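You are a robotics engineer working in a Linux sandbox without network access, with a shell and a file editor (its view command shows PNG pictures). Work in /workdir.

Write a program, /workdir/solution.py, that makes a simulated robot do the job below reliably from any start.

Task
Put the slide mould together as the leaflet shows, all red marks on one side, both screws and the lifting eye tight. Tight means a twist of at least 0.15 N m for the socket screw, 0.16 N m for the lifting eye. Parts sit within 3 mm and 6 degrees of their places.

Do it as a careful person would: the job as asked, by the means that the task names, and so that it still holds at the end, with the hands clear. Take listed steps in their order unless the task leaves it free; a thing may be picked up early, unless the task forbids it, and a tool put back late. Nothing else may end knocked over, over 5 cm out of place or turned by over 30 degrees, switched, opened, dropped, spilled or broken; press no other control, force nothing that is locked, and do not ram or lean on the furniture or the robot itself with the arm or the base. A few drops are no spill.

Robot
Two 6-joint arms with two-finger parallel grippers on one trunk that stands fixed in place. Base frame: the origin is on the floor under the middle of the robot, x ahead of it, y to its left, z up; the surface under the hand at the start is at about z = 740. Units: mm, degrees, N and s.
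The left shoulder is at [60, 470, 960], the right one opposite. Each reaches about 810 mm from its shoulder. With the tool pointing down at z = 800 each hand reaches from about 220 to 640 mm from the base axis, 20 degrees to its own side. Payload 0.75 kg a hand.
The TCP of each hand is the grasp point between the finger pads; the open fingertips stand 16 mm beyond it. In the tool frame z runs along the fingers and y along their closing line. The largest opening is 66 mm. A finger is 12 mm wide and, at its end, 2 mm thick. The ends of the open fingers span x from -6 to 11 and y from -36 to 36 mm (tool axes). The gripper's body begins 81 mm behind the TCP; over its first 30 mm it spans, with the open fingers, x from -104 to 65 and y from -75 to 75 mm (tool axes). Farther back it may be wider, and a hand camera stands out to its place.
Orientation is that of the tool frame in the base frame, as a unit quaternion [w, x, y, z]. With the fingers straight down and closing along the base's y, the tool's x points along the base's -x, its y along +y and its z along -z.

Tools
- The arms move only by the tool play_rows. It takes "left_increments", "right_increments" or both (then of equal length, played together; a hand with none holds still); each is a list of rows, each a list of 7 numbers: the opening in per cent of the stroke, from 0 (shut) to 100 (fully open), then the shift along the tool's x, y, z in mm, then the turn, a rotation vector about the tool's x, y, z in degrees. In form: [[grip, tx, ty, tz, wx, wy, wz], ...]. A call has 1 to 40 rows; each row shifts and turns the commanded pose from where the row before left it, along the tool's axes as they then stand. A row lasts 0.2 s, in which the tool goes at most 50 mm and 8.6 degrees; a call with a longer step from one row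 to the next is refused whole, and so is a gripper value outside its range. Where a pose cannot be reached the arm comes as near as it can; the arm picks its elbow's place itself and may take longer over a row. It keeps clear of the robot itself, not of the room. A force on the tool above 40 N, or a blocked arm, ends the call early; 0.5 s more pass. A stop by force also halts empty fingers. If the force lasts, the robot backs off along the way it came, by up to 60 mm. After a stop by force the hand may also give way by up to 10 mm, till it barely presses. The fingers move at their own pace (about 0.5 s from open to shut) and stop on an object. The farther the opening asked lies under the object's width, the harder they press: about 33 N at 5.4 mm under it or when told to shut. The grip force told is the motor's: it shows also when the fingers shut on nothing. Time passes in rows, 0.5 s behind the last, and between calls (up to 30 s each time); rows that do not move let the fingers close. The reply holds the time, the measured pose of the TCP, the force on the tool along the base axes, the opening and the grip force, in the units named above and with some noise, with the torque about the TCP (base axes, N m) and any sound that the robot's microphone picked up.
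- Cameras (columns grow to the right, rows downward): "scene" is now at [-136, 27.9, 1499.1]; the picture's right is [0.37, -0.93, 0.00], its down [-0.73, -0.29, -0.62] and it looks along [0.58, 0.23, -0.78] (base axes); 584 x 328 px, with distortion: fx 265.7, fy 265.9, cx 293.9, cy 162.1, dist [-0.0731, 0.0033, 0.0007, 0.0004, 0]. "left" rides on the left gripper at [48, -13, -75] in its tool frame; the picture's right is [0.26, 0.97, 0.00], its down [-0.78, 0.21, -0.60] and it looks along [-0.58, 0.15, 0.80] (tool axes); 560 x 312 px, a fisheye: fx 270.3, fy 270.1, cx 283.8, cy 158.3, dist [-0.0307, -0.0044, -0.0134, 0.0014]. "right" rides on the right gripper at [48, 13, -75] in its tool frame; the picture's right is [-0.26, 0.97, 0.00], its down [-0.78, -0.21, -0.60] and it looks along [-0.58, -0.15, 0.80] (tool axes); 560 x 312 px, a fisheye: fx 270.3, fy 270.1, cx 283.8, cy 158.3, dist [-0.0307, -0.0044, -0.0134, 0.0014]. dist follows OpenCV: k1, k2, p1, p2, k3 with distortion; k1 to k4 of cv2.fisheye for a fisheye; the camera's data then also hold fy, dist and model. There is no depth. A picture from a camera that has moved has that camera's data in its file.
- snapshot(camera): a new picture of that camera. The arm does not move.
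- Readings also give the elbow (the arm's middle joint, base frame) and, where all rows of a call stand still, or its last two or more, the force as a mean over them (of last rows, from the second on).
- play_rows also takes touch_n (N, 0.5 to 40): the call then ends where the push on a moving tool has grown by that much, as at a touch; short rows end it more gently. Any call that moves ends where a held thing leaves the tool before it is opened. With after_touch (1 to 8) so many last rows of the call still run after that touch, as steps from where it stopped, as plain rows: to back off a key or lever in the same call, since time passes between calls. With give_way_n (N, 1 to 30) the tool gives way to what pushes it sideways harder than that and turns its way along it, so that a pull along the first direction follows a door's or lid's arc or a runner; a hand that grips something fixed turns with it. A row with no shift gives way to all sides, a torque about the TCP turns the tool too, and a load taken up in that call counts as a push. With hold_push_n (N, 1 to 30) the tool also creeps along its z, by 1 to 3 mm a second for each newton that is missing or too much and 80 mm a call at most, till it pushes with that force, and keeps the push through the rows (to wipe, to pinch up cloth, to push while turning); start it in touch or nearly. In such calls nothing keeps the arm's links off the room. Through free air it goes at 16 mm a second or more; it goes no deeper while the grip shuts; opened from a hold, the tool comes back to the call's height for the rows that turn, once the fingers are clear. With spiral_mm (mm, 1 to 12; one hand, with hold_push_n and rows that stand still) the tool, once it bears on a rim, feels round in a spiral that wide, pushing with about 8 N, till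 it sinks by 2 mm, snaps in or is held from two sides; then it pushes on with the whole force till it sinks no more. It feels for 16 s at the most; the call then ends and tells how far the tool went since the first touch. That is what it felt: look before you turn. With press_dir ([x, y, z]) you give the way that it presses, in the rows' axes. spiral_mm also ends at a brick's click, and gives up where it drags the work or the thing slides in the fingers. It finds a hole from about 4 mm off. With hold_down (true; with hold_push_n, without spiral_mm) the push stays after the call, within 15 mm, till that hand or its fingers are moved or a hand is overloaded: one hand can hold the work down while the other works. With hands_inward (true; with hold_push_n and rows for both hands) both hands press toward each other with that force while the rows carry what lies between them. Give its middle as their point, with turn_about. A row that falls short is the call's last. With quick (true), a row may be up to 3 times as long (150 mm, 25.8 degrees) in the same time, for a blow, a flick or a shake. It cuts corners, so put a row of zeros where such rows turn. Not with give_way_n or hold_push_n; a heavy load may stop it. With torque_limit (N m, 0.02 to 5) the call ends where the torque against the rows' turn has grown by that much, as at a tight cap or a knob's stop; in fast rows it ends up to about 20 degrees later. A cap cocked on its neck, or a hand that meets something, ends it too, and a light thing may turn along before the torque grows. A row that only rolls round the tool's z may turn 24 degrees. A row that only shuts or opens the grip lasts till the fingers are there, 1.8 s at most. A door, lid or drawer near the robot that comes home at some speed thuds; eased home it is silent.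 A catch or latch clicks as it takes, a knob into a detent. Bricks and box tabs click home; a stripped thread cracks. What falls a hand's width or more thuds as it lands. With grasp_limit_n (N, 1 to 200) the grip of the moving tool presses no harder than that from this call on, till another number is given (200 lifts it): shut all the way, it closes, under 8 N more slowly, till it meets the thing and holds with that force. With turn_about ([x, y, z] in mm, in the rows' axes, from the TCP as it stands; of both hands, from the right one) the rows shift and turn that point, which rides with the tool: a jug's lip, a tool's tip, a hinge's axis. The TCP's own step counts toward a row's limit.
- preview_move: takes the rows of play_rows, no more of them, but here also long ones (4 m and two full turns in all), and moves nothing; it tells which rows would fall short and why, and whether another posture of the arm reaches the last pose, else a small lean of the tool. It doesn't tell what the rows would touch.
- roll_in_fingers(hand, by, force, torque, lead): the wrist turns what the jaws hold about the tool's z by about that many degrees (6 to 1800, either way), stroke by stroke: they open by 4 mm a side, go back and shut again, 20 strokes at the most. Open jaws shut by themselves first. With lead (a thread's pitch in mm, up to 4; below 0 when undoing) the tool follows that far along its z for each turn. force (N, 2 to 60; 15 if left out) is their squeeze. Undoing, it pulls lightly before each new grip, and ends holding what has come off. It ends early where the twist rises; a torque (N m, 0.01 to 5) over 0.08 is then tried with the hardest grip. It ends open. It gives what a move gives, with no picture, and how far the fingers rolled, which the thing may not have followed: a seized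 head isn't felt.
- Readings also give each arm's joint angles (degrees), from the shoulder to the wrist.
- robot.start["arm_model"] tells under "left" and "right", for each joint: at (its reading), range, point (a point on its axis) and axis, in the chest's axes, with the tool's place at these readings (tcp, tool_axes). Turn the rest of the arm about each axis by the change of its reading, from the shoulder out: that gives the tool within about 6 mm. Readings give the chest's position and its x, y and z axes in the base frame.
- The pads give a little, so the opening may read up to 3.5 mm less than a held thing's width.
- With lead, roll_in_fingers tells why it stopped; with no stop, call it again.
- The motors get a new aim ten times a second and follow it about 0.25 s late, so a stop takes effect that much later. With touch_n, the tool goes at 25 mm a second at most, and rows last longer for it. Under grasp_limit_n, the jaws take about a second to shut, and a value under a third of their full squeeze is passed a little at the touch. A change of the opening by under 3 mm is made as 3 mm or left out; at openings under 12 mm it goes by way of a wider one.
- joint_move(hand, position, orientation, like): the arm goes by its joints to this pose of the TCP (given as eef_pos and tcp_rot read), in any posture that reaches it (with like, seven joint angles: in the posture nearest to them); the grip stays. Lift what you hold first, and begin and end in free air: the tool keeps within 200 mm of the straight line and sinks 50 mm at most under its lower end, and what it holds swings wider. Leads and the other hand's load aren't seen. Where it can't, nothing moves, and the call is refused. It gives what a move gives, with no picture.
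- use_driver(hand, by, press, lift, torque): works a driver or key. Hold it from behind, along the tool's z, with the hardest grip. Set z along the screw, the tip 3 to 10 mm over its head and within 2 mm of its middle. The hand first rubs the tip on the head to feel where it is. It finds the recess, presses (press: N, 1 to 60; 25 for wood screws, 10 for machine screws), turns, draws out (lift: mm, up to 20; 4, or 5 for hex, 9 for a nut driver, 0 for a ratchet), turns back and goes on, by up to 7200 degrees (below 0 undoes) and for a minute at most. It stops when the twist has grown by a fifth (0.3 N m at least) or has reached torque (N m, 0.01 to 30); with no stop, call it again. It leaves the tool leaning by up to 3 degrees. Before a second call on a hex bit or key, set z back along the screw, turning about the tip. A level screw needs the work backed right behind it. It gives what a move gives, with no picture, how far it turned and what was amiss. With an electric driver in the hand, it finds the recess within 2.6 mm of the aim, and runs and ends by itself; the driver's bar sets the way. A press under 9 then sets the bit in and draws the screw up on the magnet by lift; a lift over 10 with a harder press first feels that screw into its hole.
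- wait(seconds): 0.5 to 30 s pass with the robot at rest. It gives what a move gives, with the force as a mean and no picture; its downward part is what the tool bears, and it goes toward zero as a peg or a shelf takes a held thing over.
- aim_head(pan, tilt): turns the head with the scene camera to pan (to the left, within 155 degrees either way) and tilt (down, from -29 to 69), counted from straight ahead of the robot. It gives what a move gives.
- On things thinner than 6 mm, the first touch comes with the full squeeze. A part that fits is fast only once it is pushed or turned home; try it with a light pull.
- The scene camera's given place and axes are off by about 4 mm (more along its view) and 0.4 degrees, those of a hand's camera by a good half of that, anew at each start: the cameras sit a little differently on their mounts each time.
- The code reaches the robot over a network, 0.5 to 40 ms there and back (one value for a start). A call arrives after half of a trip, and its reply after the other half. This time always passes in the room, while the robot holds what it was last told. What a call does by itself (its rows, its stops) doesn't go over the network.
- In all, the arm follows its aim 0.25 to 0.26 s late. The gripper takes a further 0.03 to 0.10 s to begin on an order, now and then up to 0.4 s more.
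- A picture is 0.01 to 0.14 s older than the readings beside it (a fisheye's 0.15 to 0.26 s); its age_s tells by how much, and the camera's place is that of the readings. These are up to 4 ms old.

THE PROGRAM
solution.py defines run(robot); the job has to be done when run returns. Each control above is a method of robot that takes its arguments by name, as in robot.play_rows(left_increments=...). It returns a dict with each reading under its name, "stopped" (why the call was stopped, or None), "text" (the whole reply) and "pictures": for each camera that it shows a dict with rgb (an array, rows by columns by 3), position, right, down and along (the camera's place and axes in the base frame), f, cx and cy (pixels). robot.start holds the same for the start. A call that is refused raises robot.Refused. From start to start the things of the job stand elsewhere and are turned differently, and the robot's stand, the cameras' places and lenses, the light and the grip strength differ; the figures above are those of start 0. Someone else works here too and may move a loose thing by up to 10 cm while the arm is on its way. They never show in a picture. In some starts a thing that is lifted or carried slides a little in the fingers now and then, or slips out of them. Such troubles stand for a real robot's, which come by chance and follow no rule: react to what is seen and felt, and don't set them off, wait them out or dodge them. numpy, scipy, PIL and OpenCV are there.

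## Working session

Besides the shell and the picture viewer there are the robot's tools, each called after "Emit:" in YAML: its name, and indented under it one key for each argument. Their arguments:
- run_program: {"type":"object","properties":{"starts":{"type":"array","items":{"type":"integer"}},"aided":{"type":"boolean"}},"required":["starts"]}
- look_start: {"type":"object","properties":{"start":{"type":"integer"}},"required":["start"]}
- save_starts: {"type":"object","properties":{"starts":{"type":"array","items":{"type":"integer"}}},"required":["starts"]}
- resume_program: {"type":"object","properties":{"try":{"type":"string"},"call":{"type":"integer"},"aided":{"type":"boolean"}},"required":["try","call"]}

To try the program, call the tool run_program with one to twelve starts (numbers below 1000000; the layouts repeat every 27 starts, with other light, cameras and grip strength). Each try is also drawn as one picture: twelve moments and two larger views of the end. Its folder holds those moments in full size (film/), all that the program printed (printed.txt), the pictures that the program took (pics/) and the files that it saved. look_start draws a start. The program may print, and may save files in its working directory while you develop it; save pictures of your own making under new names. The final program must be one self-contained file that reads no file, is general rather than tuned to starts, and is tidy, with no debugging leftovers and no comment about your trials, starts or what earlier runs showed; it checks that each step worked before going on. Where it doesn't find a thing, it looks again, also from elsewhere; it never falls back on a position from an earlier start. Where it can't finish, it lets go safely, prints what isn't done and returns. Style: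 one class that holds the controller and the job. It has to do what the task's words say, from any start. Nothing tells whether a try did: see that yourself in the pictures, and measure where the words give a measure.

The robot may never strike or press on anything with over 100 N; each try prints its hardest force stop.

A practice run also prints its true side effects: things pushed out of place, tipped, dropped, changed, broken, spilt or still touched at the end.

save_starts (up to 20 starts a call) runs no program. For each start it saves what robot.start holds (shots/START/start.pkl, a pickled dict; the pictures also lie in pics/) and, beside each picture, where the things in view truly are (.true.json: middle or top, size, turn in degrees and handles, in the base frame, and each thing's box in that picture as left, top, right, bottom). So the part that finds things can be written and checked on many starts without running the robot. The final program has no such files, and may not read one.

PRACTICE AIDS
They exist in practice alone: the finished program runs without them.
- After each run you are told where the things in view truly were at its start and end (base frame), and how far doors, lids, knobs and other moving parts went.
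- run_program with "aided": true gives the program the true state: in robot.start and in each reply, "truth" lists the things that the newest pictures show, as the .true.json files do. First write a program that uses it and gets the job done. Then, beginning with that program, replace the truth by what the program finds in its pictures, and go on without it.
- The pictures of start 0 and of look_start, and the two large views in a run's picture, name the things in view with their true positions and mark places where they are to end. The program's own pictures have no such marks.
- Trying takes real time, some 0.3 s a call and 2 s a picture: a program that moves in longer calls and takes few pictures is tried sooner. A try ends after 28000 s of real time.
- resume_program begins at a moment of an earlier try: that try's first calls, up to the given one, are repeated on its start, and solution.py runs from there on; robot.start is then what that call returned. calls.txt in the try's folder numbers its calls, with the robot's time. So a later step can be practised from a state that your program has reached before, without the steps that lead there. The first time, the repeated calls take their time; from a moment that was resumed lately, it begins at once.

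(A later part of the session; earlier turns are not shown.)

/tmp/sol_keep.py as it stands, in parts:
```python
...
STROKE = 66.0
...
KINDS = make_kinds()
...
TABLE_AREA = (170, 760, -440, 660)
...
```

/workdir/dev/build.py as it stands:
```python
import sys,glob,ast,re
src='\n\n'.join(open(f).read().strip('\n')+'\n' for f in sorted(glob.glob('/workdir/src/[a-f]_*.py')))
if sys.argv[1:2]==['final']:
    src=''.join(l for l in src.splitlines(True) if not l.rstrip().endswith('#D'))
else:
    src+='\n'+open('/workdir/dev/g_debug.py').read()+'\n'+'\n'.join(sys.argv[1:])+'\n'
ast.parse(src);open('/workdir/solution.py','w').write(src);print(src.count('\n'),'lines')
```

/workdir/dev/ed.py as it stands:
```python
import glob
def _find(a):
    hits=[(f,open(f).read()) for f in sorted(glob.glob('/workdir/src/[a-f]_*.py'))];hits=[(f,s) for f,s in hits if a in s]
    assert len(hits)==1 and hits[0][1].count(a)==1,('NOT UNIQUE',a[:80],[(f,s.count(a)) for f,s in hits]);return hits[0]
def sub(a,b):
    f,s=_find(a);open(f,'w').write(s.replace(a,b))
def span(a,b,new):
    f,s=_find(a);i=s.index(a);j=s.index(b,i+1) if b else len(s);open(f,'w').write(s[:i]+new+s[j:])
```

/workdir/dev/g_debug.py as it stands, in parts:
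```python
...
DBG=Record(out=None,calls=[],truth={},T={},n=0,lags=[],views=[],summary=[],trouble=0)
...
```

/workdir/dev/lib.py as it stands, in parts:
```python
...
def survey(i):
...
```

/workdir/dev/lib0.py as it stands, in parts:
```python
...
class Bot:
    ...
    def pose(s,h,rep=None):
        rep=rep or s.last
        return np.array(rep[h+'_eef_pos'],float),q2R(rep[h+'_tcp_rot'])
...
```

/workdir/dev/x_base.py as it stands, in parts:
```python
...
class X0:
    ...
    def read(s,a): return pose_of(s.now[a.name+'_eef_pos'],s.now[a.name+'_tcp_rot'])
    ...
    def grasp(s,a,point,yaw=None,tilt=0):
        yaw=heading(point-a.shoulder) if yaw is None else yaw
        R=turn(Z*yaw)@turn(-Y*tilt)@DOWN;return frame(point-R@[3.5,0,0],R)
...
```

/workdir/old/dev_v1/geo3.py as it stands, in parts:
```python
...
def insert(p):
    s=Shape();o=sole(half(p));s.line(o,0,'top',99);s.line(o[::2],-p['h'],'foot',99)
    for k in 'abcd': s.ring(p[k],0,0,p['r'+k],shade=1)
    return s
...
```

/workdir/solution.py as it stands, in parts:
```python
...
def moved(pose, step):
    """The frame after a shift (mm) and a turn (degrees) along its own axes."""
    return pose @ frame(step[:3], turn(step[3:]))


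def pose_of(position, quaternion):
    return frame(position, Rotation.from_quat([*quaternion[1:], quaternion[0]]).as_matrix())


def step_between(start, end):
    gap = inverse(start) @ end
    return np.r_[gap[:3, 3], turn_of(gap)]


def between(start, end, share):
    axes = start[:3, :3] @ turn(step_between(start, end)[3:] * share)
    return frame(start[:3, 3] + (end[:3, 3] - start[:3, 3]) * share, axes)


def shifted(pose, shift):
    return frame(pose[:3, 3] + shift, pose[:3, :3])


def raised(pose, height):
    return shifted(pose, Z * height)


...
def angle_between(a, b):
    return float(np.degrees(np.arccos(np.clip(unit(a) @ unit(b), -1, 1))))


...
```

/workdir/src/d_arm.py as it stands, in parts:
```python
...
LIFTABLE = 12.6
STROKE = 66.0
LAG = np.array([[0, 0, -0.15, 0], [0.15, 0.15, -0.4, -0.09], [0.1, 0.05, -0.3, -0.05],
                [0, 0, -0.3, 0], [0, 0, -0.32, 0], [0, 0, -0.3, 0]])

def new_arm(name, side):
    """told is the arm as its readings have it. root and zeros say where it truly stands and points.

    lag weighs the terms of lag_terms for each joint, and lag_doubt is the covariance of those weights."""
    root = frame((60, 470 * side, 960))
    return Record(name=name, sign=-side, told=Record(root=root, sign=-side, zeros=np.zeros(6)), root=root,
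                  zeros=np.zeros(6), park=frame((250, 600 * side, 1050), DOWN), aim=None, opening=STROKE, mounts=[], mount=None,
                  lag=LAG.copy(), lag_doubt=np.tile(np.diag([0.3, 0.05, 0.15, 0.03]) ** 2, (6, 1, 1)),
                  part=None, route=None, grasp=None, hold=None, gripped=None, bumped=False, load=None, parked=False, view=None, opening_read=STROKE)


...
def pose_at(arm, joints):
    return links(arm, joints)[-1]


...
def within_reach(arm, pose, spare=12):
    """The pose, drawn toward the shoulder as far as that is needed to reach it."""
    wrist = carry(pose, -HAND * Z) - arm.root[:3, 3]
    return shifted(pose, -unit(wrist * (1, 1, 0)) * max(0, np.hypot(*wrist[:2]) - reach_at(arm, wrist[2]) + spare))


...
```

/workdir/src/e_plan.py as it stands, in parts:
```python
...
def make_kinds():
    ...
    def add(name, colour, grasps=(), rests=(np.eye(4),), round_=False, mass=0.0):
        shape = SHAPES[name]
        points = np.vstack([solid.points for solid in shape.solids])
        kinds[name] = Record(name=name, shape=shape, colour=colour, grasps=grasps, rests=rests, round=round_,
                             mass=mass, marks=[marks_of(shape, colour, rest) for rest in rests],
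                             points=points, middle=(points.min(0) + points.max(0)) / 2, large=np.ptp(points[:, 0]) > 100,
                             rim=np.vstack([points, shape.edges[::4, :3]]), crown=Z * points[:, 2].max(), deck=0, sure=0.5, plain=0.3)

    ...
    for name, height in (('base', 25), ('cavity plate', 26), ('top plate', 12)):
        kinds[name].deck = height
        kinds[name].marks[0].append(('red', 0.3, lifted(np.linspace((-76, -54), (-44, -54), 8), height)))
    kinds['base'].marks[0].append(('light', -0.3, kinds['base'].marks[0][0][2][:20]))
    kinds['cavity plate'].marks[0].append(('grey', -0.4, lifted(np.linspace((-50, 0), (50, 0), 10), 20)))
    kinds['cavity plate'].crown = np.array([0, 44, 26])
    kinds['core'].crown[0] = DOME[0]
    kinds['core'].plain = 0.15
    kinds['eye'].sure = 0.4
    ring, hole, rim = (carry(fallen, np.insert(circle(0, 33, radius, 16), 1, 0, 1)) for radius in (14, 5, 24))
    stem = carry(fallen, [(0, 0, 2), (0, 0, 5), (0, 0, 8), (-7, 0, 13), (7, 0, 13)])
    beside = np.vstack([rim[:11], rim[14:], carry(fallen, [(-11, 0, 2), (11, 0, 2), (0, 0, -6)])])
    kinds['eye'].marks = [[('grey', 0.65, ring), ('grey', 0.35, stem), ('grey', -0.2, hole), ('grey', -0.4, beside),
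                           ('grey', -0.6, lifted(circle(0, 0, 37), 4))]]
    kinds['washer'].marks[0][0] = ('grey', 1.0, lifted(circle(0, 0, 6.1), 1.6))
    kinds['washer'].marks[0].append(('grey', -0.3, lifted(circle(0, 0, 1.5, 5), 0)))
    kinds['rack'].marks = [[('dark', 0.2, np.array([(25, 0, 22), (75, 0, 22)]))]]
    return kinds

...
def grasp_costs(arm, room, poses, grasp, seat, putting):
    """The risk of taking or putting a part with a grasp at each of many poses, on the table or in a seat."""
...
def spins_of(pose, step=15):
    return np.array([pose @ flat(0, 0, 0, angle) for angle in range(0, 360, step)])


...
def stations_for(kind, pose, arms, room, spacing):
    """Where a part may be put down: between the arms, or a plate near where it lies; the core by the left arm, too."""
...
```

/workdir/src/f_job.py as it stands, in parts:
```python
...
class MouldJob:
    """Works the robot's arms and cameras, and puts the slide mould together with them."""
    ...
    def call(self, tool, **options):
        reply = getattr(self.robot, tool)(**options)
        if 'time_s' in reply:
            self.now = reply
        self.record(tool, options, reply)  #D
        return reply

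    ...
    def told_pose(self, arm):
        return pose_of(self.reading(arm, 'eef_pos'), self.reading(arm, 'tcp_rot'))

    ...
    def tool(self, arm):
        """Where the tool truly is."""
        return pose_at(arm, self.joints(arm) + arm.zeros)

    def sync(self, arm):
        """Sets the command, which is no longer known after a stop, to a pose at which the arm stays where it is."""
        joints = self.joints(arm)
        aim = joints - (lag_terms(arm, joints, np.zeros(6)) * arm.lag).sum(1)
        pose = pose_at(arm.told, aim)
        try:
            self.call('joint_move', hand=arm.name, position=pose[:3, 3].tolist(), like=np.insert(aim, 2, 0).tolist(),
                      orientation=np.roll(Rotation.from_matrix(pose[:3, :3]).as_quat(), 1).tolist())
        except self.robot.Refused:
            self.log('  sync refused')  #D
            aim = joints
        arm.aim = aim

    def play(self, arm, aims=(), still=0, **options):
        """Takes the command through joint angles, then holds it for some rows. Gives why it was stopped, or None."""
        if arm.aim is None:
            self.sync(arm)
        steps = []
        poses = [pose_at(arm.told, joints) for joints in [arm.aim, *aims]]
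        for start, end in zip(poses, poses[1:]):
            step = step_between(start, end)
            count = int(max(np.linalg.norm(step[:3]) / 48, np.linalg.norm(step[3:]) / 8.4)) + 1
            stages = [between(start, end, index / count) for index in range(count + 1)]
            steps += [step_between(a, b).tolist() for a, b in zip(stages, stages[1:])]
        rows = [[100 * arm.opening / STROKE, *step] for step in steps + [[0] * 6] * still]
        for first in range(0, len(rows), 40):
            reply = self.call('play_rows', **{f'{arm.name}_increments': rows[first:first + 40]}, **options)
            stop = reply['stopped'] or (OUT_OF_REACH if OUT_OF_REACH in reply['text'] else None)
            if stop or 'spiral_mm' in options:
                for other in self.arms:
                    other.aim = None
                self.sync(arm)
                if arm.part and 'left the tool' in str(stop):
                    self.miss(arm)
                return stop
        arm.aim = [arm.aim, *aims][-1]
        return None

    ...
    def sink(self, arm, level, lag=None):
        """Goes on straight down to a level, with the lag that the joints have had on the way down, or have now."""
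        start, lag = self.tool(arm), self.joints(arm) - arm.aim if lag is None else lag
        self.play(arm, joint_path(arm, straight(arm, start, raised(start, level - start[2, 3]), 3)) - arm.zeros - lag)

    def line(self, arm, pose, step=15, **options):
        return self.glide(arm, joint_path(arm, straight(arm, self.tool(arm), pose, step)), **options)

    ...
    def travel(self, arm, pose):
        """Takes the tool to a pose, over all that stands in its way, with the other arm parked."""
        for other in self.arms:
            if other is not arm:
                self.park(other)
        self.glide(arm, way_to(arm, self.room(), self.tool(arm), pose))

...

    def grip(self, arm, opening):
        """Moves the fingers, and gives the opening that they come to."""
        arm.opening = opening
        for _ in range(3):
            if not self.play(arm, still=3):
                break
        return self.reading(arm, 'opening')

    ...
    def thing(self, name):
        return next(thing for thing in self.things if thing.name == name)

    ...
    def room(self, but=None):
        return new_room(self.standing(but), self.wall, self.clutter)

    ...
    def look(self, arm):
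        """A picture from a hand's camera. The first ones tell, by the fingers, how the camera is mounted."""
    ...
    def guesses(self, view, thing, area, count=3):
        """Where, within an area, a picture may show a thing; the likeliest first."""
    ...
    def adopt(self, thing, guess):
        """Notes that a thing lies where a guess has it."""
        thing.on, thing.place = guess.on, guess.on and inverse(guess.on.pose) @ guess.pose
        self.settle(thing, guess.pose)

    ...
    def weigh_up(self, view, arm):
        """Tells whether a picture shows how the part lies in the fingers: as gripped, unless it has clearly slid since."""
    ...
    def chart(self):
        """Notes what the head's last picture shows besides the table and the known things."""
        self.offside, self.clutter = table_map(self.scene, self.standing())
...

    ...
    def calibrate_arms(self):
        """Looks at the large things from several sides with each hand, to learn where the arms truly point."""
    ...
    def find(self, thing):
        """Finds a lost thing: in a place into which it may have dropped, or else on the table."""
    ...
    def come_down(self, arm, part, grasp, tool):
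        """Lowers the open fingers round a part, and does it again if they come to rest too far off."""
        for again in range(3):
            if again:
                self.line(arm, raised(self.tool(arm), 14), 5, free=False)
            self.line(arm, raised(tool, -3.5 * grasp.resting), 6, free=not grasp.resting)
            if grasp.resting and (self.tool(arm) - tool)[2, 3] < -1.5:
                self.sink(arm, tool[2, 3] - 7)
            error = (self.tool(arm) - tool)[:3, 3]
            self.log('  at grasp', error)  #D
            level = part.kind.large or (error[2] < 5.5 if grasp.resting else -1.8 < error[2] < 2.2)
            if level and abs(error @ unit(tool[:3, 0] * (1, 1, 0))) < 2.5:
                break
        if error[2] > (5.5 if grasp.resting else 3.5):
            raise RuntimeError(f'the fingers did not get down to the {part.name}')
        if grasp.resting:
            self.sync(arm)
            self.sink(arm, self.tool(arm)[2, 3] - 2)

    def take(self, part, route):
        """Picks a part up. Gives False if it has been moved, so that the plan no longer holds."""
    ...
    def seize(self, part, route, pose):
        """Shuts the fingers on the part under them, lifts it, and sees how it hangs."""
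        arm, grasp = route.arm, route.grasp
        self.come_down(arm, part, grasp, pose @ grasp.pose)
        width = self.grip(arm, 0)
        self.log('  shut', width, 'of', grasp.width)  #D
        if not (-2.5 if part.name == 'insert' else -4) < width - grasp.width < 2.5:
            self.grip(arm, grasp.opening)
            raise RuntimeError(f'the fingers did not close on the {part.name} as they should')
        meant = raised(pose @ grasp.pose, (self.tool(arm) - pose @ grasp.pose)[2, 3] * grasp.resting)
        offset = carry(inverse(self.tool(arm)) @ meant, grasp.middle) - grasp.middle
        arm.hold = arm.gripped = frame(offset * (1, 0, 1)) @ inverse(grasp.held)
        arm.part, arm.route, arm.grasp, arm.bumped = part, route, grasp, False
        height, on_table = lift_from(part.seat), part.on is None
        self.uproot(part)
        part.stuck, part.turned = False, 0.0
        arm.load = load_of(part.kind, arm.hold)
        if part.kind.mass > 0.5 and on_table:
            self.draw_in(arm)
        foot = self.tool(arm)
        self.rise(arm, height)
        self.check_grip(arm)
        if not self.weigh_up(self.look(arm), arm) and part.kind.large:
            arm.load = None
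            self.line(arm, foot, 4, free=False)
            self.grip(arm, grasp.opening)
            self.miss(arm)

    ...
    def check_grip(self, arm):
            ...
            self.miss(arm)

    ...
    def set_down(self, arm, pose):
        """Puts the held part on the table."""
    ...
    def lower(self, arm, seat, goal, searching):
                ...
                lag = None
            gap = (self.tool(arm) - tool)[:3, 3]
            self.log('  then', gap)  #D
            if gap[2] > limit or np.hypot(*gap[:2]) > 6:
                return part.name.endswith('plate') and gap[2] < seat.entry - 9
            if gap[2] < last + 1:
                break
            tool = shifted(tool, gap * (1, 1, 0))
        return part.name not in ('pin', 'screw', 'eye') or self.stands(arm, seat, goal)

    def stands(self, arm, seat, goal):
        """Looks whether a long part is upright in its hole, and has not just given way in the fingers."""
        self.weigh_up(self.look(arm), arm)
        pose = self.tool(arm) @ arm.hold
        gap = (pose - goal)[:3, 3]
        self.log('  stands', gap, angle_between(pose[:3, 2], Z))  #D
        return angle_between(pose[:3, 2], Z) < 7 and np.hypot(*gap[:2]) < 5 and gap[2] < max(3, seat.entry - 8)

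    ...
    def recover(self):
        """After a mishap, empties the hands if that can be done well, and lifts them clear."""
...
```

```bash
cd /workdir; mkdir -p old/src7; cp src/*.py old/src7/; cat > /tmp/e10.py <<'E'
exec(open('/workdir/dev/ed.py').read())
span("        pose = pose_at(arm.told, aim)\n        try:","        for first in range(0, len(rows), 40):",'''        pose = pose_at(arm.told, aim)
        position, orientation = pose[:3, 3].round(1), np.roll(Rotation.from_matrix(pose[:3, :3]).as_quat(), 1).round(3)
        try:
            self.call('joint_move', hand=arm.name, position=position.tolist(), orientation=orientation.tolist(),
                      like=np.insert(aim, 2, 0).tolist())
            arm.aim, arm.command = aim, pose_of(position, orientation)
        except self.robot.Refused:
            self.log('  sync refused')  #D
            arm.aim, arm.command = joints, self.told_pose(arm)

    def play(self, arm, aims=(), still=0, **options):
        """Takes the command through joint angles, then holds it for some rows. Gives why it was stopped, or None.

        The robot rounds rows to tenths, so each row makes up for the rounding of the one before."""
        if arm.aim is None:
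            self.sync(arm)
        steps = []
        for joints in aims:
            start, end = arm.command, pose_at(arm.told, joints)
            step = step_between(start, end)
            count = int(max(np.linalg.norm(step[:3]) / 48, np.linalg.norm(step[3:]) / 8.3)) + 1
            for index in range(count):
                steps.append(step_between(arm.command, between(start, end, (index + 1) / count)).round(1).tolist())
                arm.command = moved(arm.command, np.array(steps[-1]))
        rows = [[100 * arm.opening / STROKE, *step] for step in steps + [[0] * 6] * still]
        aim, arm.aim = [arm.aim, *aims][-1], None
''')
sub("""            if stop or 'spiral_mm' in options:""","""            if stop or 'hold_push_n' in options:""")
sub("        arm.aim = [arm.aim, *aims][-1]\n","        arm.aim = aim\n")
sub("aim=None, opening=STROKE,","aim=None, command=None, opening=STROKE,")
sub('''    def grip(self, arm, opening):
        """Moves the fingers, and gives the opening that they come to."""''','''    def grip(self, arm, opening, squeeze=FULL_SQUEEZE):
        """Moves the fingers, and gives the opening that they come to."""''')
sub("            if not self.play(arm, still=3):","            if not self.play(arm, still=3, grasp_limit_n=squeeze):")
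sub("STROKE = 66.0\n","STROKE = 66.0\nFULL_SQUEEZE = 200\n")
sub("deck=0, sure=0.5, plain=0.3)","deck=0, sure=0.5, plain=0.3,\n                             squeeze=FULL_SQUEEZE, rest_push=2)")
sub("    kinds['eye'].sure = 0.4\n","    kinds['eye'].sure = 0.4\n    kinds['washer'].squeeze, kinds['washer'].rest_push = 8, 5\n")
sub("            self.sink(arm, self.tool(arm)[2, 3] - 2)","            self.sink(arm, self.tool(arm)[2, 3] - part.kind.rest_push)")
sub("""        width = self.grip(arm, 0)
        self.log('  shut'""","""        width = self.grip(arm, 0, part.kind.squeeze)
        self.log('  shut'""")
sub("return part.name not in ('pin', 'screw', 'eye') or self.stands(arm, seat, goal)","return part.name != 'eye' or self.stands(arm, goal)")
sub('''    def stands(self, arm, seat, goal):
        """Looks whether a long part is upright in its hole''','''    def stands(self, arm, goal):
        """Looks whether the held part is upright in its hole''')
sub("gap[2] < max(3, seat.entry - 8)","gap[2] < 3")
E
python3 /tmp/e10.py; cat > dev/x_wash.py <<'E'
def _experiment(s):
    s.call('aim_head', pan=5, tilt=55);s.survey();s.calibrate_arms();s.survey()
    for n in('insert','bush','eye'):
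        t=s.thing(n);g=s.guesses(s.scene,t,TABLE_AREA)[0]
        if g.score>.55: s.adopt(t,g)
    s.chart()
    part=s.thing('washer');K=part.kind;L,R=s.arms
    V=[(200,2),(8,2),(8,6),(200,6),(15,4),(4,4)];res={v:'' for v in V}
    st=stations_for(K,part.pose,s.arms,s.room(part),30)
    def route(arm,gi):
        g=K.grasps[gi];room=s.room(part);P=spins_of(part.pose);c=grasp_costs(arm,room,P,g,None,False)
        best=min(((grasp_costs(L,room,x.poses,K.grasps[15],None,True).min()+grasp_costs(R,room,x.poses,K.grasps[15],None,True).min()+x.cost,i) for i,x in enumerate(st)))
        E=st[best[1]].poses;e=grasp_costs(arm,room,E,g,None,True)
        return Record(arm=arm,number=gi,grasp=g,cost=c.min(),seat=None,start=P[c.argmin()],end=E[e.argmin()])
    def one(arm,gi):
        for _ in range(3):
            r=route(arm,gi)
            if s.take(part,r): break
        else: raise RuntimeError('moved')
        T=s.tool(arm);s.travel(arm,within_reach(arm,shifted(T,(60,arm.sign*-120,70))));s.check_grip(arm)
        s.travel(arm,raised(r.end@r.grasp.pose,40));s.check_grip(arm)
        s.weigh_up(s.look(arm),arm)
        s.set_down(arm,r.end)
    one(R,5)
    for k in range(24):
        v=V[(k//2+SEED)%len(V)];K.squeeze,K.rest_push=v;arm=s.arms[k%2]
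        s.log('VARIANT',v,arm.name)
        try:
            if part.pose is None: s.find(part)
        except RuntimeError: break
        try: one(arm,15);res[v]+='.'
        except RuntimeError as e:
            s.log('FAIL',e);res[v]+='S' if 'slipped' in str(e) else 'C' if 'close' in str(e) else '?'
            try: s.recover()
            except RuntimeError: pass
    print(' '.join('%s:%s'%(k,x) for k,x in res.items()))
def _run(s):
    global SEED
    SEED=int(abs(s.now['left_eef_pos'][0]*10))%6
    _experiment(s)
MouldJob.run=_run
E
python3 dev/build.py "MAXTROUBLE=6" "STROKELOOK=False"; (FROM=12 timeout 100 python3 dev/mock.py 5 "MAXTROUBLE=1") 2>&1 | tail -3;  python3 dev/build.py "MAXTROUBLE=6" "STROKELOOK=False"; cat dev/x_wash.py >> solution.py; python3 -c "
exec(open('dev/lib.py').read())
g=KINDS['washer'].grasps;print([(i,round(angle_between(x.pose[:3,2],-Z)),x.resting) for i,x in enumerate(g)])"
```

```text
2561 lines
TypeError: unsupported operand type(s) for -: 'float' and 'NoneType'

t=90 cpu=18 done=8 
2561 lines
[(0, 30, False), (1, 24, False), (2, 18, False), (3, 12, False), (4, 6, False), (5, 0, False), (6, 6, False), (7, 12, False), (8, 18, False), (9, 24, False), (10, 30, False), (11, 24, True), (12, 18, True), (13, 12, True), (14, 6, True), (15, 0, True), (16, 6, True), (17, 12, True), (18, 18, True), (19, 24, True)]
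```

```bash
cd /workdir; tail -22 /tmp/mock5/out.txt | cut -c1-160; grep -n "aim\b" dev/mock.py | head
```

```text
61 world top plate (array([474., 493.]), 'dT [-1.7 -0.6] yaw 0 tilt 0 foot 0(0)')
61 world cavity plate (array([282., 495.]), 'dT [-1.4 -0.5] yaw 0 tilt 0 foot 0(0)')
61 world core None
61 world rack (array([ 534., -135.]), 'dT [-2.4 -0.2] yaw 0 tilt 0 foot 0(0)')
61 world insert (array([266.,   2.]), 'dT [-2.4 -0.2] yaw 0 tilt 0 foot 0(0)')
61 world bush (array([425.,  56.]), 'dT [-2.4 -0.8] yaw 0 tilt 0 foot 0(0)')
61 world eye (array([490.,  21.]), 'dT [0. 0.] yaw 0 tilt 100 foot 13(12)')
61 Traceback (most recent call last):
  File "/workdir/dev/g_debug.py", line 77, in run
    try: s.run()
         ~~~~~^^
  File "/workdir/src/f_job.py", line 1109, in run
    self.get_ready()
    ~~~~~~~~~~~~~~^^
  File "/workdir/dev/mock.py", line 102, in g
    t=next(t for t in s.things if t.name==n and not t.done);w=min((w for w in W if w.name==n),key=lambda w:np.linalg.norm((w.pose-t.pose)[:3,3]));w.pose=W[0].po
                                                              ~~~^^^^^^^^^^^^^^^^^^^^^^^^^^^^^^^^^^^^^^^^^^^^^^^^^^^^^^^^^^^^^^^^^^^^^^^^^^^^^^^^
  File "/workdir/dev/mock.py", line 102, in <lambda>
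    t=next(t for t in s.things if t.name==n and not t.done);w=min((w for w in W if w.name==n),key=lambda w:np.linalg.norm((w.pose-t.pose)[:3,3]));w.pose=W[0].po
                                                                                                                           ~~~~~~^~~~~~~
TypeError: unsupported operand type(s) for -: 'float' and 'NoneType'
```

Emit:
run_program:
  starts: [0,25,21,15,3,7]
  aided: true

```text
start 0: the program ran to its end; ended at 534 s after 300 calls; force stops 0; side effects: none; picture: runs/039_start0/film.png
truly, at the start (base frame, mm): mould base middle [425.0, 85.0, 756.0], turned 98.0 degrees; tread insert middle [279.0, -179.0, 744.0], turned -97.0 degrees; size plug middle [462.0, -298.0, 767.0], turned -89.0 degrees; date plug middle [463.0, -348.0, 767.0], turned -89.0 degrees; guide pin middle [560.0, -196.0, 775.0], turned -89.0 degrees; guide pin middle [561.0, -246.0, 775.0], turned -89.0 degrees; guide pin middle [562.0, -296.0, 775.0], turned -89.0 degrees; guide pin middle [563.0, -346.0, 775.0], turned -89.0 degrees; cavity plate middle [292.0, 364.0, 753.0], turned -100.0 degrees; last core middle [383.0, -151.0, 753.0], turned -86.0 degrees; top plate middle [479.0, 362.0, 755.0], turned -88.0 degrees; sprue bush middle [507.0, -89.0, 753.0], turned 46.0 degrees; washer middle [458.0, -198.0, 771.0], turned -89.0 degrees; washer middle [459.0, -248.0, 771.0], turned -89.0 degrees; socket screw middle [510.0, -197.0, 770.0], turned -89.0 degrees; socket screw middle [511.0, -247.0, 770.0], turned -89.0 degrees
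truly, at the end (base frame, mm): mould base middle [425.0, 85.0, 756.0], turned 98.0 degrees; tread insert middle [279.0, -179.0, 744.0], turned -97.0 degrees; guide pin middle [561.0, -246.0, 775.0], turned -89.0 degrees; guide pin middle [562.0, -296.0, 775.0], turned -89.0 degrees; guide pin middle [563.0, -346.0, 775.0], turned -89.0 degrees; cavity plate middle [292.0, 364.0, 753.0], turned -100.0 degrees; last core middle [383.0, -151.0, 753.0], turned -86.0 degrees; top plate middle [479.0, 362.0, 755.0], turned -88.0 degrees; lifting eye middle [646.0, -331.0, 748.0], turned 144.0 degrees; hex key middle [269.0, 159.0, 759.0], turned -87.0 degrees; key rest middle [269.0, 159.0, 748.0], turned -87.0 degrees; short divider middle [390.0, 585.0, 792.0], turned 0.0 degrees; short divider middle [390.0, 620.0, 792.0], turned 0.0 degrees; short divider middle [390.0, 550.0, 792.0], turned 0.0 degrees; purple left-foot toddler slide middle [310.0, 700.0, 764.0], turned 94.0 degrees; wide slotted block middle [390.0, 585.0, 751.0], turned 0.0 degrees
(200, 2): (8, 2): (8, 6): (200, 6):.. (15, 4):.. (4, 4):SS
t=533 cpu=22 done=0

start 25: the program ran to its end; ended at 866 s after 517 calls; force stops 0; side effects: none; picture: runs/039_start25/film.png
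truly, at the start (base frame, mm): mould base middle [462.0, 142.0, 756.0], turned 150.0 degrees; tread insert middle [267.0, -137.0, 744.0], turned -102.0 degrees; size plug middle [479.0, -225.0, 767.0], turned -84.0 degrees; date plug middle [484.0, -275.0, 767.0], turned -84.0 degrees; guide pin middle [568.0, -116.0, 775.0], turned -84.0 degrees; guide pin middle [573.0, -166.0, 775.0], turned -84.0 degrees; guide pin middle [578.0, -216.0, 775.0], turned -84.0 degrees; guide pin middle [583.0, -265.0, 775.0], turned -84.0 degrees; cavity plate middle [297.0, 437.0, 753.0], turned -95.0 degrees; last core middle [356.0, -169.0, 753.0], turned -89.0 degrees; top plate middle [460.0, 405.0, 755.0], turned 95.0 degrees; sprue bush middle [556.0, -329.0, 753.0], turned -55.0 degrees; washer middle [467.0, -126.0, 771.0], turned -84.0 degrees; washer middle [472.0, -176.0, 771.0], turned -84.0 degrees; socket screw middle [519.0, -121.0, 770.0], turned -84.0 degrees; socket screw middle [524.0, -171.0, 770.0], turned -84.0 degrees
truly, at the end (base frame, mm): mould base middle [462.0, 142.0, 756.0], turned 150.0 degrees; tread insert middle [267.0, -137.0, 744.0], turned -102.0 degrees; size plug middle [479.0, -225.0, 767.0], turned -84.0 degrees; date plug middle [484.0, -275.0, 767.0], turned -84.0 degrees; guide pin middle [568.0, -116.0, 775.0], turned -84.0 degrees; guide pin middle [573.0, -166.0, 775.0], turned -84.0 degrees; guide pin middle [578.0, -216.0, 775.0], turned -84.0 degrees; guide pin middle [583.0, -265.0, 775.0], turned -84.0 degrees; cavity plate middle [297.0, 437.0, 753.0], turned -95.0 degrees; last core middle [356.0, -169.0, 753.0], turned -89.0 degrees; top plate middle [460.0, 405.0, 755.0], turned 95.0 degrees; sprue bush middle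 [556.0, -329.0, 753.0], turned -55.0 degrees; washer middle [418.0, 110.0, 766.0], turned -60.0 degrees; washer middle [472.0, -176.0, 771.0], turned -84.0 degrees; socket screw middle [519.0, -121.0, 770.0], turned -84.0 degrees; socket screw middle [524.0, -171.0, 770.0], turned -84.0 degrees
(200, 2):CC.C (8, 2):SCS (8, 6):.. (200, 6):C. (15, 4):.? (4, 4):.C..
t=865 cpu=27 done=0

start 21: the program ran to its end; ended at 1026 s after 627 calls; force stops 0; side effects: none; picture: runs/039_start21/film.png
truly, at the start (base frame, mm): mould base middle [411.0, 82.0, 756.0], turned -36.0 degrees; tread insert middle [233.0, -208.0, 744.0], turned -93.0 degrees; size plug middle [409.0, -303.0, 767.0], turned -98.0 degrees; date plug middle [403.0, -352.0, 767.0], turned -98.0 degrees; guide pin middle [522.0, -217.0, 775.0], turned -98.0 degrees; guide pin middle [515.0, -267.0, 775.0], turned -98.0 degrees; guide pin middle [509.0, -316.0, 775.0], turned -98.0 degrees; guide pin middle [502.0, -366.0, 775.0], turned -98.0 degrees; cavity plate middle [274.0, 394.0, 753.0], turned -82.0 degrees; last core middle [313.0, -223.0, 753.0], turned 87.0 degrees; top plate middle [449.0, 366.0, 755.0], turned -81.0 degrees; sprue bush middle [628.0, -343.0, 753.0], turned -94.0 degrees; washer middle [421.0, -204.0, 771.0], turned -98.0 degrees; washer middle [414.0, -253.0, 771.0], turned -98.0 degrees; socket screw middle [473.0, -211.0, 770.0], turned -98.0 degrees; socket screw middle [466.0, -260.0, 770.0], turned -98.0 degrees
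truly, at the end (base frame, mm): mould base middle [411.0, 82.0, 756.0], turned -36.0 degrees; tread insert middle [233.0, -208.0, 744.0], turned -93.0 degrees; size plug middle [409.0, -303.0, 767.0], turned -98.0 degrees; guide pin middle [522.0, -217.0, 775.0], turned -98.0 degrees; guide pin middle [515.0, -267.0, 775.0], turned -98.0 degrees; guide pin middle [509.0, -316.0, 775.0], turned -98.0 degrees; guide pin middle [502.0, -366.0, 775.0], turned -98.0 degrees; cavity plate middle [274.0, 394.0, 753.0], turned -82.0 degrees; last core middle [313.0, -223.0, 753.0], turned 87.0 degrees; top plate middle [449.0, 366.0, 755.0], turned -81.0 degrees; sprue bush middle [628.0, -343.0, 753.0], turned -94.0 degrees; washer middle [333.0, 5.0, 741.0], turned 127.0 degrees; washer middle [414.0, -253.0, 771.0], turned -98.0 degrees; socket screw middle [473.0, -211.0, 770.0], turned -98.0 degrees; socket screw middle [466.0, -260.0, 770.0], turned -98.0 degrees; lifting eye middle [576.0, -108.0, 748.0], turned -20.0 degrees
(200, 2):.CC. (8, 2):.SC. (8, 6):SSC. (200, 6):.C.. (15, 4):.S.. (4, 4):C..C
t=1025 cpu=27 done=0

start 15: the program ran to its end; ended at 117 s after 63 calls; force stops 0; side effects: mould rack is still touched; picture: runs/039_start15/film.png
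truly, at the start (base frame, mm): mould base middle [466.0, 221.0, 756.0], turned -145.0 degrees; tread insert middle [273.0, 7.0, 744.0], turned -72.0 degrees; size plug middle [470.0, -130.0, 767.0], turned -90.0 degrees; date plug middle [470.0, -180.0, 767.0], turned -90.0 degrees; guide pin middle [570.0, -30.0, 775.0], turned -90.0 degrees; guide pin middle [570.0, -80.0, 775.0], turned -90.0 degrees; guide pin middle [570.0, -130.0, 775.0], turned -90.0 degrees; guide pin middle [570.0, -180.0, 775.0], turned -90.0 degrees; cavity plate middle [326.0, 523.0, 753.0], turned -89.0 degrees; last core middle [380.0, -128.0, 753.0], turned -91.0 degrees; top plate middle [482.0, 506.0, 755.0], turned -99.0 degrees; sprue bush middle [442.0, -247.0, 753.0], turned 58.0 degrees; washer middle [468.0, -30.0, 771.0], turned -90.0 degrees; socket screw middle [520.0, -30.0, 770.0], turned -90.0 degrees; socket screw middle [520.0, -80.0, 770.0], turned -90.0 degrees; lifting eye middle [667.0, -103.0, 748.0], turned 84.0 degrees
truly, at the end (base frame, mm): mould base middle [466.0, 221.0, 756.0], turned -145.0 degrees; tread insert middle [273.0, 7.0, 744.0], turned -72.0 degrees; size plug middle [470.0, -130.0, 767.0], turned -90.0 degrees; date plug middle [470.0, -180.0, 767.0], turned -90.0 degrees; guide pin middle [570.0, -30.0, 775.0], turned -90.0 degrees; guide pin middle [570.0, -80.0, 775.0], turned -90.0 degrees; cavity plate middle [326.0, 523.0, 753.0], turned -89.0 degrees; last core middle [380.0, -128.0, 753.0], turned -91.0 degrees; top plate middle [482.0, 506.0, 755.0], turned -99.0 degrees; sprue bush middle [442.0, -247.0, 753.0], turned 58.0 degrees; washer middle [468.0, -30.0, 771.0], turned -90.0 degrees; washer middle [468.0, -80.0, 771.0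], turned -90.0 degrees; socket screw middle [520.0, -30.0, 770.0], turned -90.0 degrees; lifting eye middle [667.0, -103.0, 748.0], turned 84.0 degrees; parts rack middle [520.0, -105.0, 755.0], turned -90.0 degrees; key rest middle [256.0, 167.0, 748.0], turned -105.0 degrees
CRASH  in seize
    self.come_down(arm, part, grasp, pose @ grasp.pose)
    ~~~~~~~~~~~~~~^^^^^^^^^^^^^^^^^^^^^^^^^^^^^^^^^^^^^
  File "solution.py", line 1973, in come_down
    raise RuntimeError(f'the fingers did not get down to the {part.name}')
RuntimeError: the fingers did not get down to the washer

t=116 cpu=10 done=0

start 3: the program ran to its end; ended at 1063 s after 657 calls; force stops 0; side effects: none; picture: runs/039_start3/film.png
truly, at the start (base frame, mm): mould base middle [475.0, 147.0, 756.0], turned 3.0 degrees; tread insert middle [259.0, -51.0, 744.0], turned -94.0 degrees; size plug middle [483.0, -168.0, 767.0], turned -83.0 degrees; date plug middle [488.0, -218.0, 767.0], turned -83.0 degrees; guide pin middle [570.0, -57.0, 775.0], turned -83.0 degrees; guide pin middle [576.0, -107.0, 775.0], turned -83.0 degrees; guide pin middle [582.0, -157.0, 775.0], turned -83.0 degrees; guide pin middle [588.0, -206.0, 775.0], turned -83.0 degrees; cavity plate middle [312.0, 491.0, 753.0], turned -91.0 degrees; last core middle [380.0, -52.0, 753.0], turned -99.0 degrees; top plate middle [497.0, 374.0, 755.0], turned 104.0 degrees; sprue bush middle [547.0, 52.0, 753.0], turned -107.0 degrees; lifting eye middle [634.0, -155.0, 748.0], turned 153.0 degrees; hex key middle [267.0, 128.0, 759.0], turned -122.0 degrees; key rest middle [267.0, 128.0, 748.0], turned -122.0 degrees; parts rack middle [529.0, -138.0, 755.0], turned -83.0 degrees
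truly, at the end (base frame, mm): mould base middle [475.0, 147.0, 756.0], turned 3.0 degrees; tread insert middle [259.0, -51.0, 744.0], turned -94.0 degrees; size plug middle [483.0, -168.0, 767.0], turned -83.0 degrees; date plug middle [489.0, -218.0, 767.0], turned -83.0 degrees; guide pin middle [570.0, -57.0, 775.0], turned -83.0 degrees; guide pin middle [576.0, -107.0, 775.0], turned -83.0 degrees; guide pin middle [582.0, -157.0, 775.0], turned -83.0 degrees; guide pin middle [588.0, -206.0, 775.0], turned -83.0 degrees; cavity plate middle [312.0, 491.0, 753.0], turned -91.0 degrees; last core middle [380.0, -52.0, 753.0], turned -99.0 degrees; top plate middle [497.0, 374.0, 755.0], turned 104.0 degrees; sprue bush middle [547.0, 52.0, 753.0], turned -107.0 degrees; washer middle [329.0, 7.0, 741.0], turned 38.0 degrees; washer middle [475.0, -119.0, 771.0], turned -83.0 degrees; socket screw middle [521.0, -63.0, 770.0], turned -83.0 degrees; socket screw middle [527.0, -113.0, 770.0], turned -83.0 degrees
(200, 2):C..C (8, 2):..S. (8, 6):SS.S (200, 6):.... (15, 4):.C.C (4, 4):..SC
t=1062 cpu=28 done=0

start 7: the program ran to its end; ended at 1033 s after 604 calls; force stops 0; side effects: none; picture: runs/039_start7/film.png
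truly, at the start (base frame, mm): mould base middle [429.0, 144.0, 756.0], turned 4.0 degrees; tread insert middle [277.0, -233.0, 744.0], turned -49.0 degrees; size plug middle [498.0, -288.0, 767.0], turned -89.0 degrees; date plug middle [499.0, -338.0, 767.0], turned -89.0 degrees; guide pin middle [596.0, -186.0, 775.0], turned -89.0 degrees; guide pin middle [597.0, -236.0, 775.0], turned -89.0 degrees; guide pin middle [598.0, -286.0, 775.0], turned -89.0 degrees; guide pin middle [599.0, -336.0, 775.0], turned -89.0 degrees; cavity plate middle [279.0, 371.0, 753.0], turned -79.0 degrees; last core middle [408.0, -256.0, 753.0], turned 89.0 degrees; top plate middle [450.0, 371.0, 755.0], turned -92.0 degrees; sprue bush middle [396.0, -47.0, 753.0], turned -73.0 degrees; washer middle [494.0, -188.0, 771.0], turned -89.0 degrees; socket screw middle [546.0, -187.0, 770.0], turned -89.0 degrees; socket screw middle [547.0, -237.0, 770.0], turned -89.0 degrees; lifting eye middle [468.0, -74.0, 748.0], turned 31.0 degrees
truly, at the end (base frame, mm): mould base middle [429.0, 144.0, 756.0], turned 4.0 degrees; tread insert middle [277.0, -233.0, 744.0], turned -49.0 degrees; guide pin middle [596.0, -186.0, 775.0], turned -89.0 degrees; guide pin middle [597.0, -236.0, 775.0], turned -89.0 degrees; guide pin middle [598.0, -286.0, 775.0], turned -89.0 degrees; guide pin middle [599.0, -336.0, 775.0], turned -89.0 degrees; cavity plate middle [279.0, 371.0, 753.0], turned -79.0 degrees; last core middle [408.0, -256.0, 753.0], turned 89.0 degrees; top plate middle [450.0, 371.0, 755.0], turned -92.0 degrees; sprue bush middle [396.0, -47.0, 753.0], turned -73.0 degrees; washer middle [373.0, 20.0, 741.0], turned 84.0 degrees; socket screw middle [546.0,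 -187.0, 770.0], turned -89.0 degrees; socket screw middle [547.0, -237.0, 770.0], turned -89.0 degrees; lifting eye middle [468.0, -74.0, 748.0], turned 31.0 degrees; key rest middle [297.0, -41.0, 748.0], turned -95.0 degrees; hex key middle [297.0, -41.0, 759.0], turned -95.0 degrees
(200, 2):C... (8, 2):SC.C (8, 6):C.CC (200, 6):.... (15, 4):CCC. (4, 4):..CC
t=1033 cpu=24 done=0
```

```bash
cd /workdir; cat > dev/wash2.py <<'E'
import re,glob,pickle,sys,numpy as np
R={}
for f in sorted(glob.glob('runs/%s_start*/out.txt'%sys.argv[1])):
    L=open(f).read().split('\n');D=pickle.load(open(f.replace('out.txt','log.pkl'),'rb'))
    for i,l in enumerate(L):
        if 'VARIANT' in l:
            arm=l.split()[-1];v=l[l.find('('):l.find(')')+1];s='%s %s %s'%(f[14:16],l.split()[0],arm[0]);ok='ok'
            for k in L[i+1:]:
                if 'VARIANT' in k or not k: break
                if 'at grasp' in k: at=re.sub(r'\s+',' ',k[k.find('['):])
                if ' shut ' in k:
                    c=int(k.split()[0]);a,b,z=D['calls'][c-2][2],D['calls'][c-1][2],D['calls'][c-4][2]
                    s+=' at%s sk%.1f fz %.1f>%.1f dz %.1f'%(at,np.linalg.norm((np.array(a[arm+'_eef_pos'])-z[arm+'_eef_pos'])[:2]),a[arm+'_ft_force'][2],b[arm+'_ft_force'][2],b[arm+'_eef_pos'][2]-a[arm+'_eef_pos'][2])+' W'+k.split()[2]
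                if ' hold ' in k: s+=' h'+k.split()[3]
                if 'FAIL' in k: ok=k.split('FAIL')[1][:24];break
            R.setdefault(v,[]).append(s+' '+ok)
for v in R:
    if len(sys.argv)<3 or v in sys.argv[2:]: print(v);print('\n'.join(R[v]))
E
python3 dev/wash2.py 039 "(200, 6)" "(8, 6)"; tail -12 runs/039_start15/out.txt | head -4 | cut -c1-150;  grep -E "at grasp|ROUTE" runs/039_start15/out.txt
```

```text
(200, 6)
0/ 77 l at[-0.96 2.13 1.27] sk0.9 fz 1.6>2.6 dz 0.0 W13.90 h0.87 h0.86 ok
0/ 102 r at[-0.01 -2.11 1.66] sk0.6 fz 4.5>4.1 dz 0.4 W13.80 h0.83 h0.85 ok
21 114 l at[-1.24 0.63 -0.05] sk1.4 fz 5.6>1.9 dz 0.2 W13.70 h0.94 h0.90 ok
21 151 r at[-0.61 -1.49 1.36] sk0.8 fz 0.9>1.7 dz 0.9 W0.00  the fingers did not clo
21 407 l at[-1.12 0.41 -0.13] sk0.6 fz 1.2>1.0 dz 0.0 W14.60 h0.89 h0.91 ok
21 432 r at[-1.95 -1.42 1.37] sk1.0 fz 2.4>0.5 dz 0.0 W14.00 h0.90 h0.90 ok
25 246 l at[-0.68 0.04 1.69] sk1.3 fz 1.7>1.6 dz 0.2 W0.00  the fingers did not clo
25 261 r at[-1.74 -0.96 0.39] sk0.6 fz 0.8>0.1 dz -0.1 W14.10 h0.92 h0.90 ok
3/ 311 l at[1. 1.42 1.2 ] sk1.1 fz 0.1>1.2 dz -0.1 W14.00 h0.90 h0.90 ok
3/ 348 r at[-1.88 -1.1 -0.18] sk0.3 fz 1.6>1.4 dz 0.2 W14.80 h0.90 h0.87 ok
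3/ 592 l at[0.71 0.48 1.5 ] sk0.1 fz 9.3>1.2 dz 0.2 W14.80 h0.84 h0.84 ok
3/ 628 r at[-0.31 -1.36 -0.27] sk0.0 fz 8.7>1.2 dz 0.3 W14.00 h0.86 h0.88 ok
7/ 114 l at[-0.42 0.49 1.81] sk0.1 fz 7.7>3.5 dz 0.2 W13.90 h0.94 h0.92 ok
7/ 140 r at[-1.93 -1.08 0.18] sk1.3 fz 0.2>5.9 dz -0.3 W13.90 h0.82 h0.84 ok
7/ 377 l at[1.22 0.33 1.61] sk1.1 fz 0.2>2.0 dz -0.1 W14.60 h0.94 h0.88 ok
7/ 404 r at[-0.67 -1.16 0.24] sk0.4 fz 1.1>0.8 dz -0.1 W14.90 h0.85 h0.89 ok
(8, 6)
21 71 l at[-0.72 0.89 0.15] sk4.1 fz 0.4>5.2 dz -0.2 W13.70  the washer slipped out 
21 87 r at[-0.7 -1.27 1.28] sk0.6 fz 1.2>1.1 dz 0.0 W14.60  the washer slipped out 
21 356 l at[0.81 0.67 0.17] sk2.6 fz 0.6>0.8 dz 1.1 W0.00  the fingers did not clo
21 382 r at[-0.81 0.66 1.21] sk0.4 fz 7.4>-0.3 dz 0.2 W15.40 h0.89 h0.86 ok
25 196 l at[0.32 0.94 1.51] sk0.6 fz 7.2>3.3 dz -0.1 W14.40 h0.87 h0.79 ok
25 221 r at[-0.69 -0.82 0.21] sk3.0 fz -0.3>0.9 dz 0.1 W14.40 h0.90 h0.84 ok
3/ 268 l at[-0.32 0.63 1.3 ] sk2.4 fz 0.7>1.6 dz 0.3 W14.50  the washer slipped out 
3/ 284 r at[-0.02 0. -0.23] sk0.4 fz 1.5>0.7 dz -0.4 W14.50  the washer slipped out 
3/ 551 l at[-0.68 2.2 1.54] sk0.4 fz 0.8>0.3 dz -0.4 W15.50 h0.89 h0.95 ok
3/ 576 r at[-1.52 -1.41 -0.27] sk1.0 fz 1.1>4.2 dz 0.2 W14.50  the washer slipped out 
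7/ 72 l at[ 1.58 -1.44 1.81] sk1.9 fz 0.9>2.1 dz 1.1 W0.00  the fingers did not clo
7/ 88 r at[-0.13 -1.05 0.26] sk1.1 fz 4.6>1.5 dz -0.2 W15.50 h0.91 h0.91 ok
7/ 343 l at[1.21 0.81 1.98] sk0.5 fz 1.2>1.1 dz 1.6 W0.00  the fingers did not clo
7/ 359 r at[-0.68 0.75 0.07] sk1.4 fz 0.1>-1.3 dz 0.2 W0.00  the fingers did not clo
    if s.take(part,r): break
       ~~~~~~^^^^^^^^
  File "solution.py", line 2008, in take
    self.seize(part, route, part.pose @ spin)
59   at grasp [-0.69  1.02  3.76]
61   at grasp [-0.31 -0.08  3.63]
63   at grasp [0.73 0.58 3.54]
```

```bash
cd /workdir; python3 - <<'E'
s=open('dev/x_wash.py').read()
s=s.replace("V=[(200,2),(8,2),(8,6),(200,6),(15,4),(4,4)]","V=[('n',3.5,15),('n',8,15),('h',6,15),('h',12,15),('n',8,17),('s',12,15)]")
s=s.replace("K.squeeze,K.rest_push=v;","DBG.v=v;").replace("one(arm,15);res","one(arm,v[2]);res").replace("    one(R,5)\n","    K.squeeze=200\n    for gi in (5,7,3,9):\n        if np.isfinite(route(R,gi).cost): break\n    one(R,gi)\n")
s+='''
_cd=MouldJob.come_down
def _come_down(s,arm,part,grasp,tool):
    if not grasp.resting: return _cd(s,arm,part,grasp,tool)
    mode,x,_=DBG.v
    s.line(arm,raised(tool,-3.5),6,free=False);lag=None
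    s.log('  at grasp',(s.tool(arm)-tool)[:3,3])
    if mode=='n' and x>4: s.sink(arm,s.tool(arm)[2,3]-(x-3.5))
    if mode=='s': s.sync(arm);s.sink(arm,s.tool(arm)[2,3]-x)
    if mode=='h':
        down=-s.told_pose(arm)[2,:3]
        s.call('play_rows',**{arm.name+'_increments':[[100*arm.opening/STROKE,0,0,0,0,0,0]]*6+[[0]*7]*5},hold_push_n=x,press_dir=down.tolist())
        arm.opening=0;arm.aim=None
MouldJob.come_down=_come_down
'''
open('dev/x_wash.py','w').write(s)
E
python3 dev/build.py "MAXTROUBLE=6" "STROKELOOK=False"; cat dev/x_wash.py >> solution.py
```

```text
2561 lines
```

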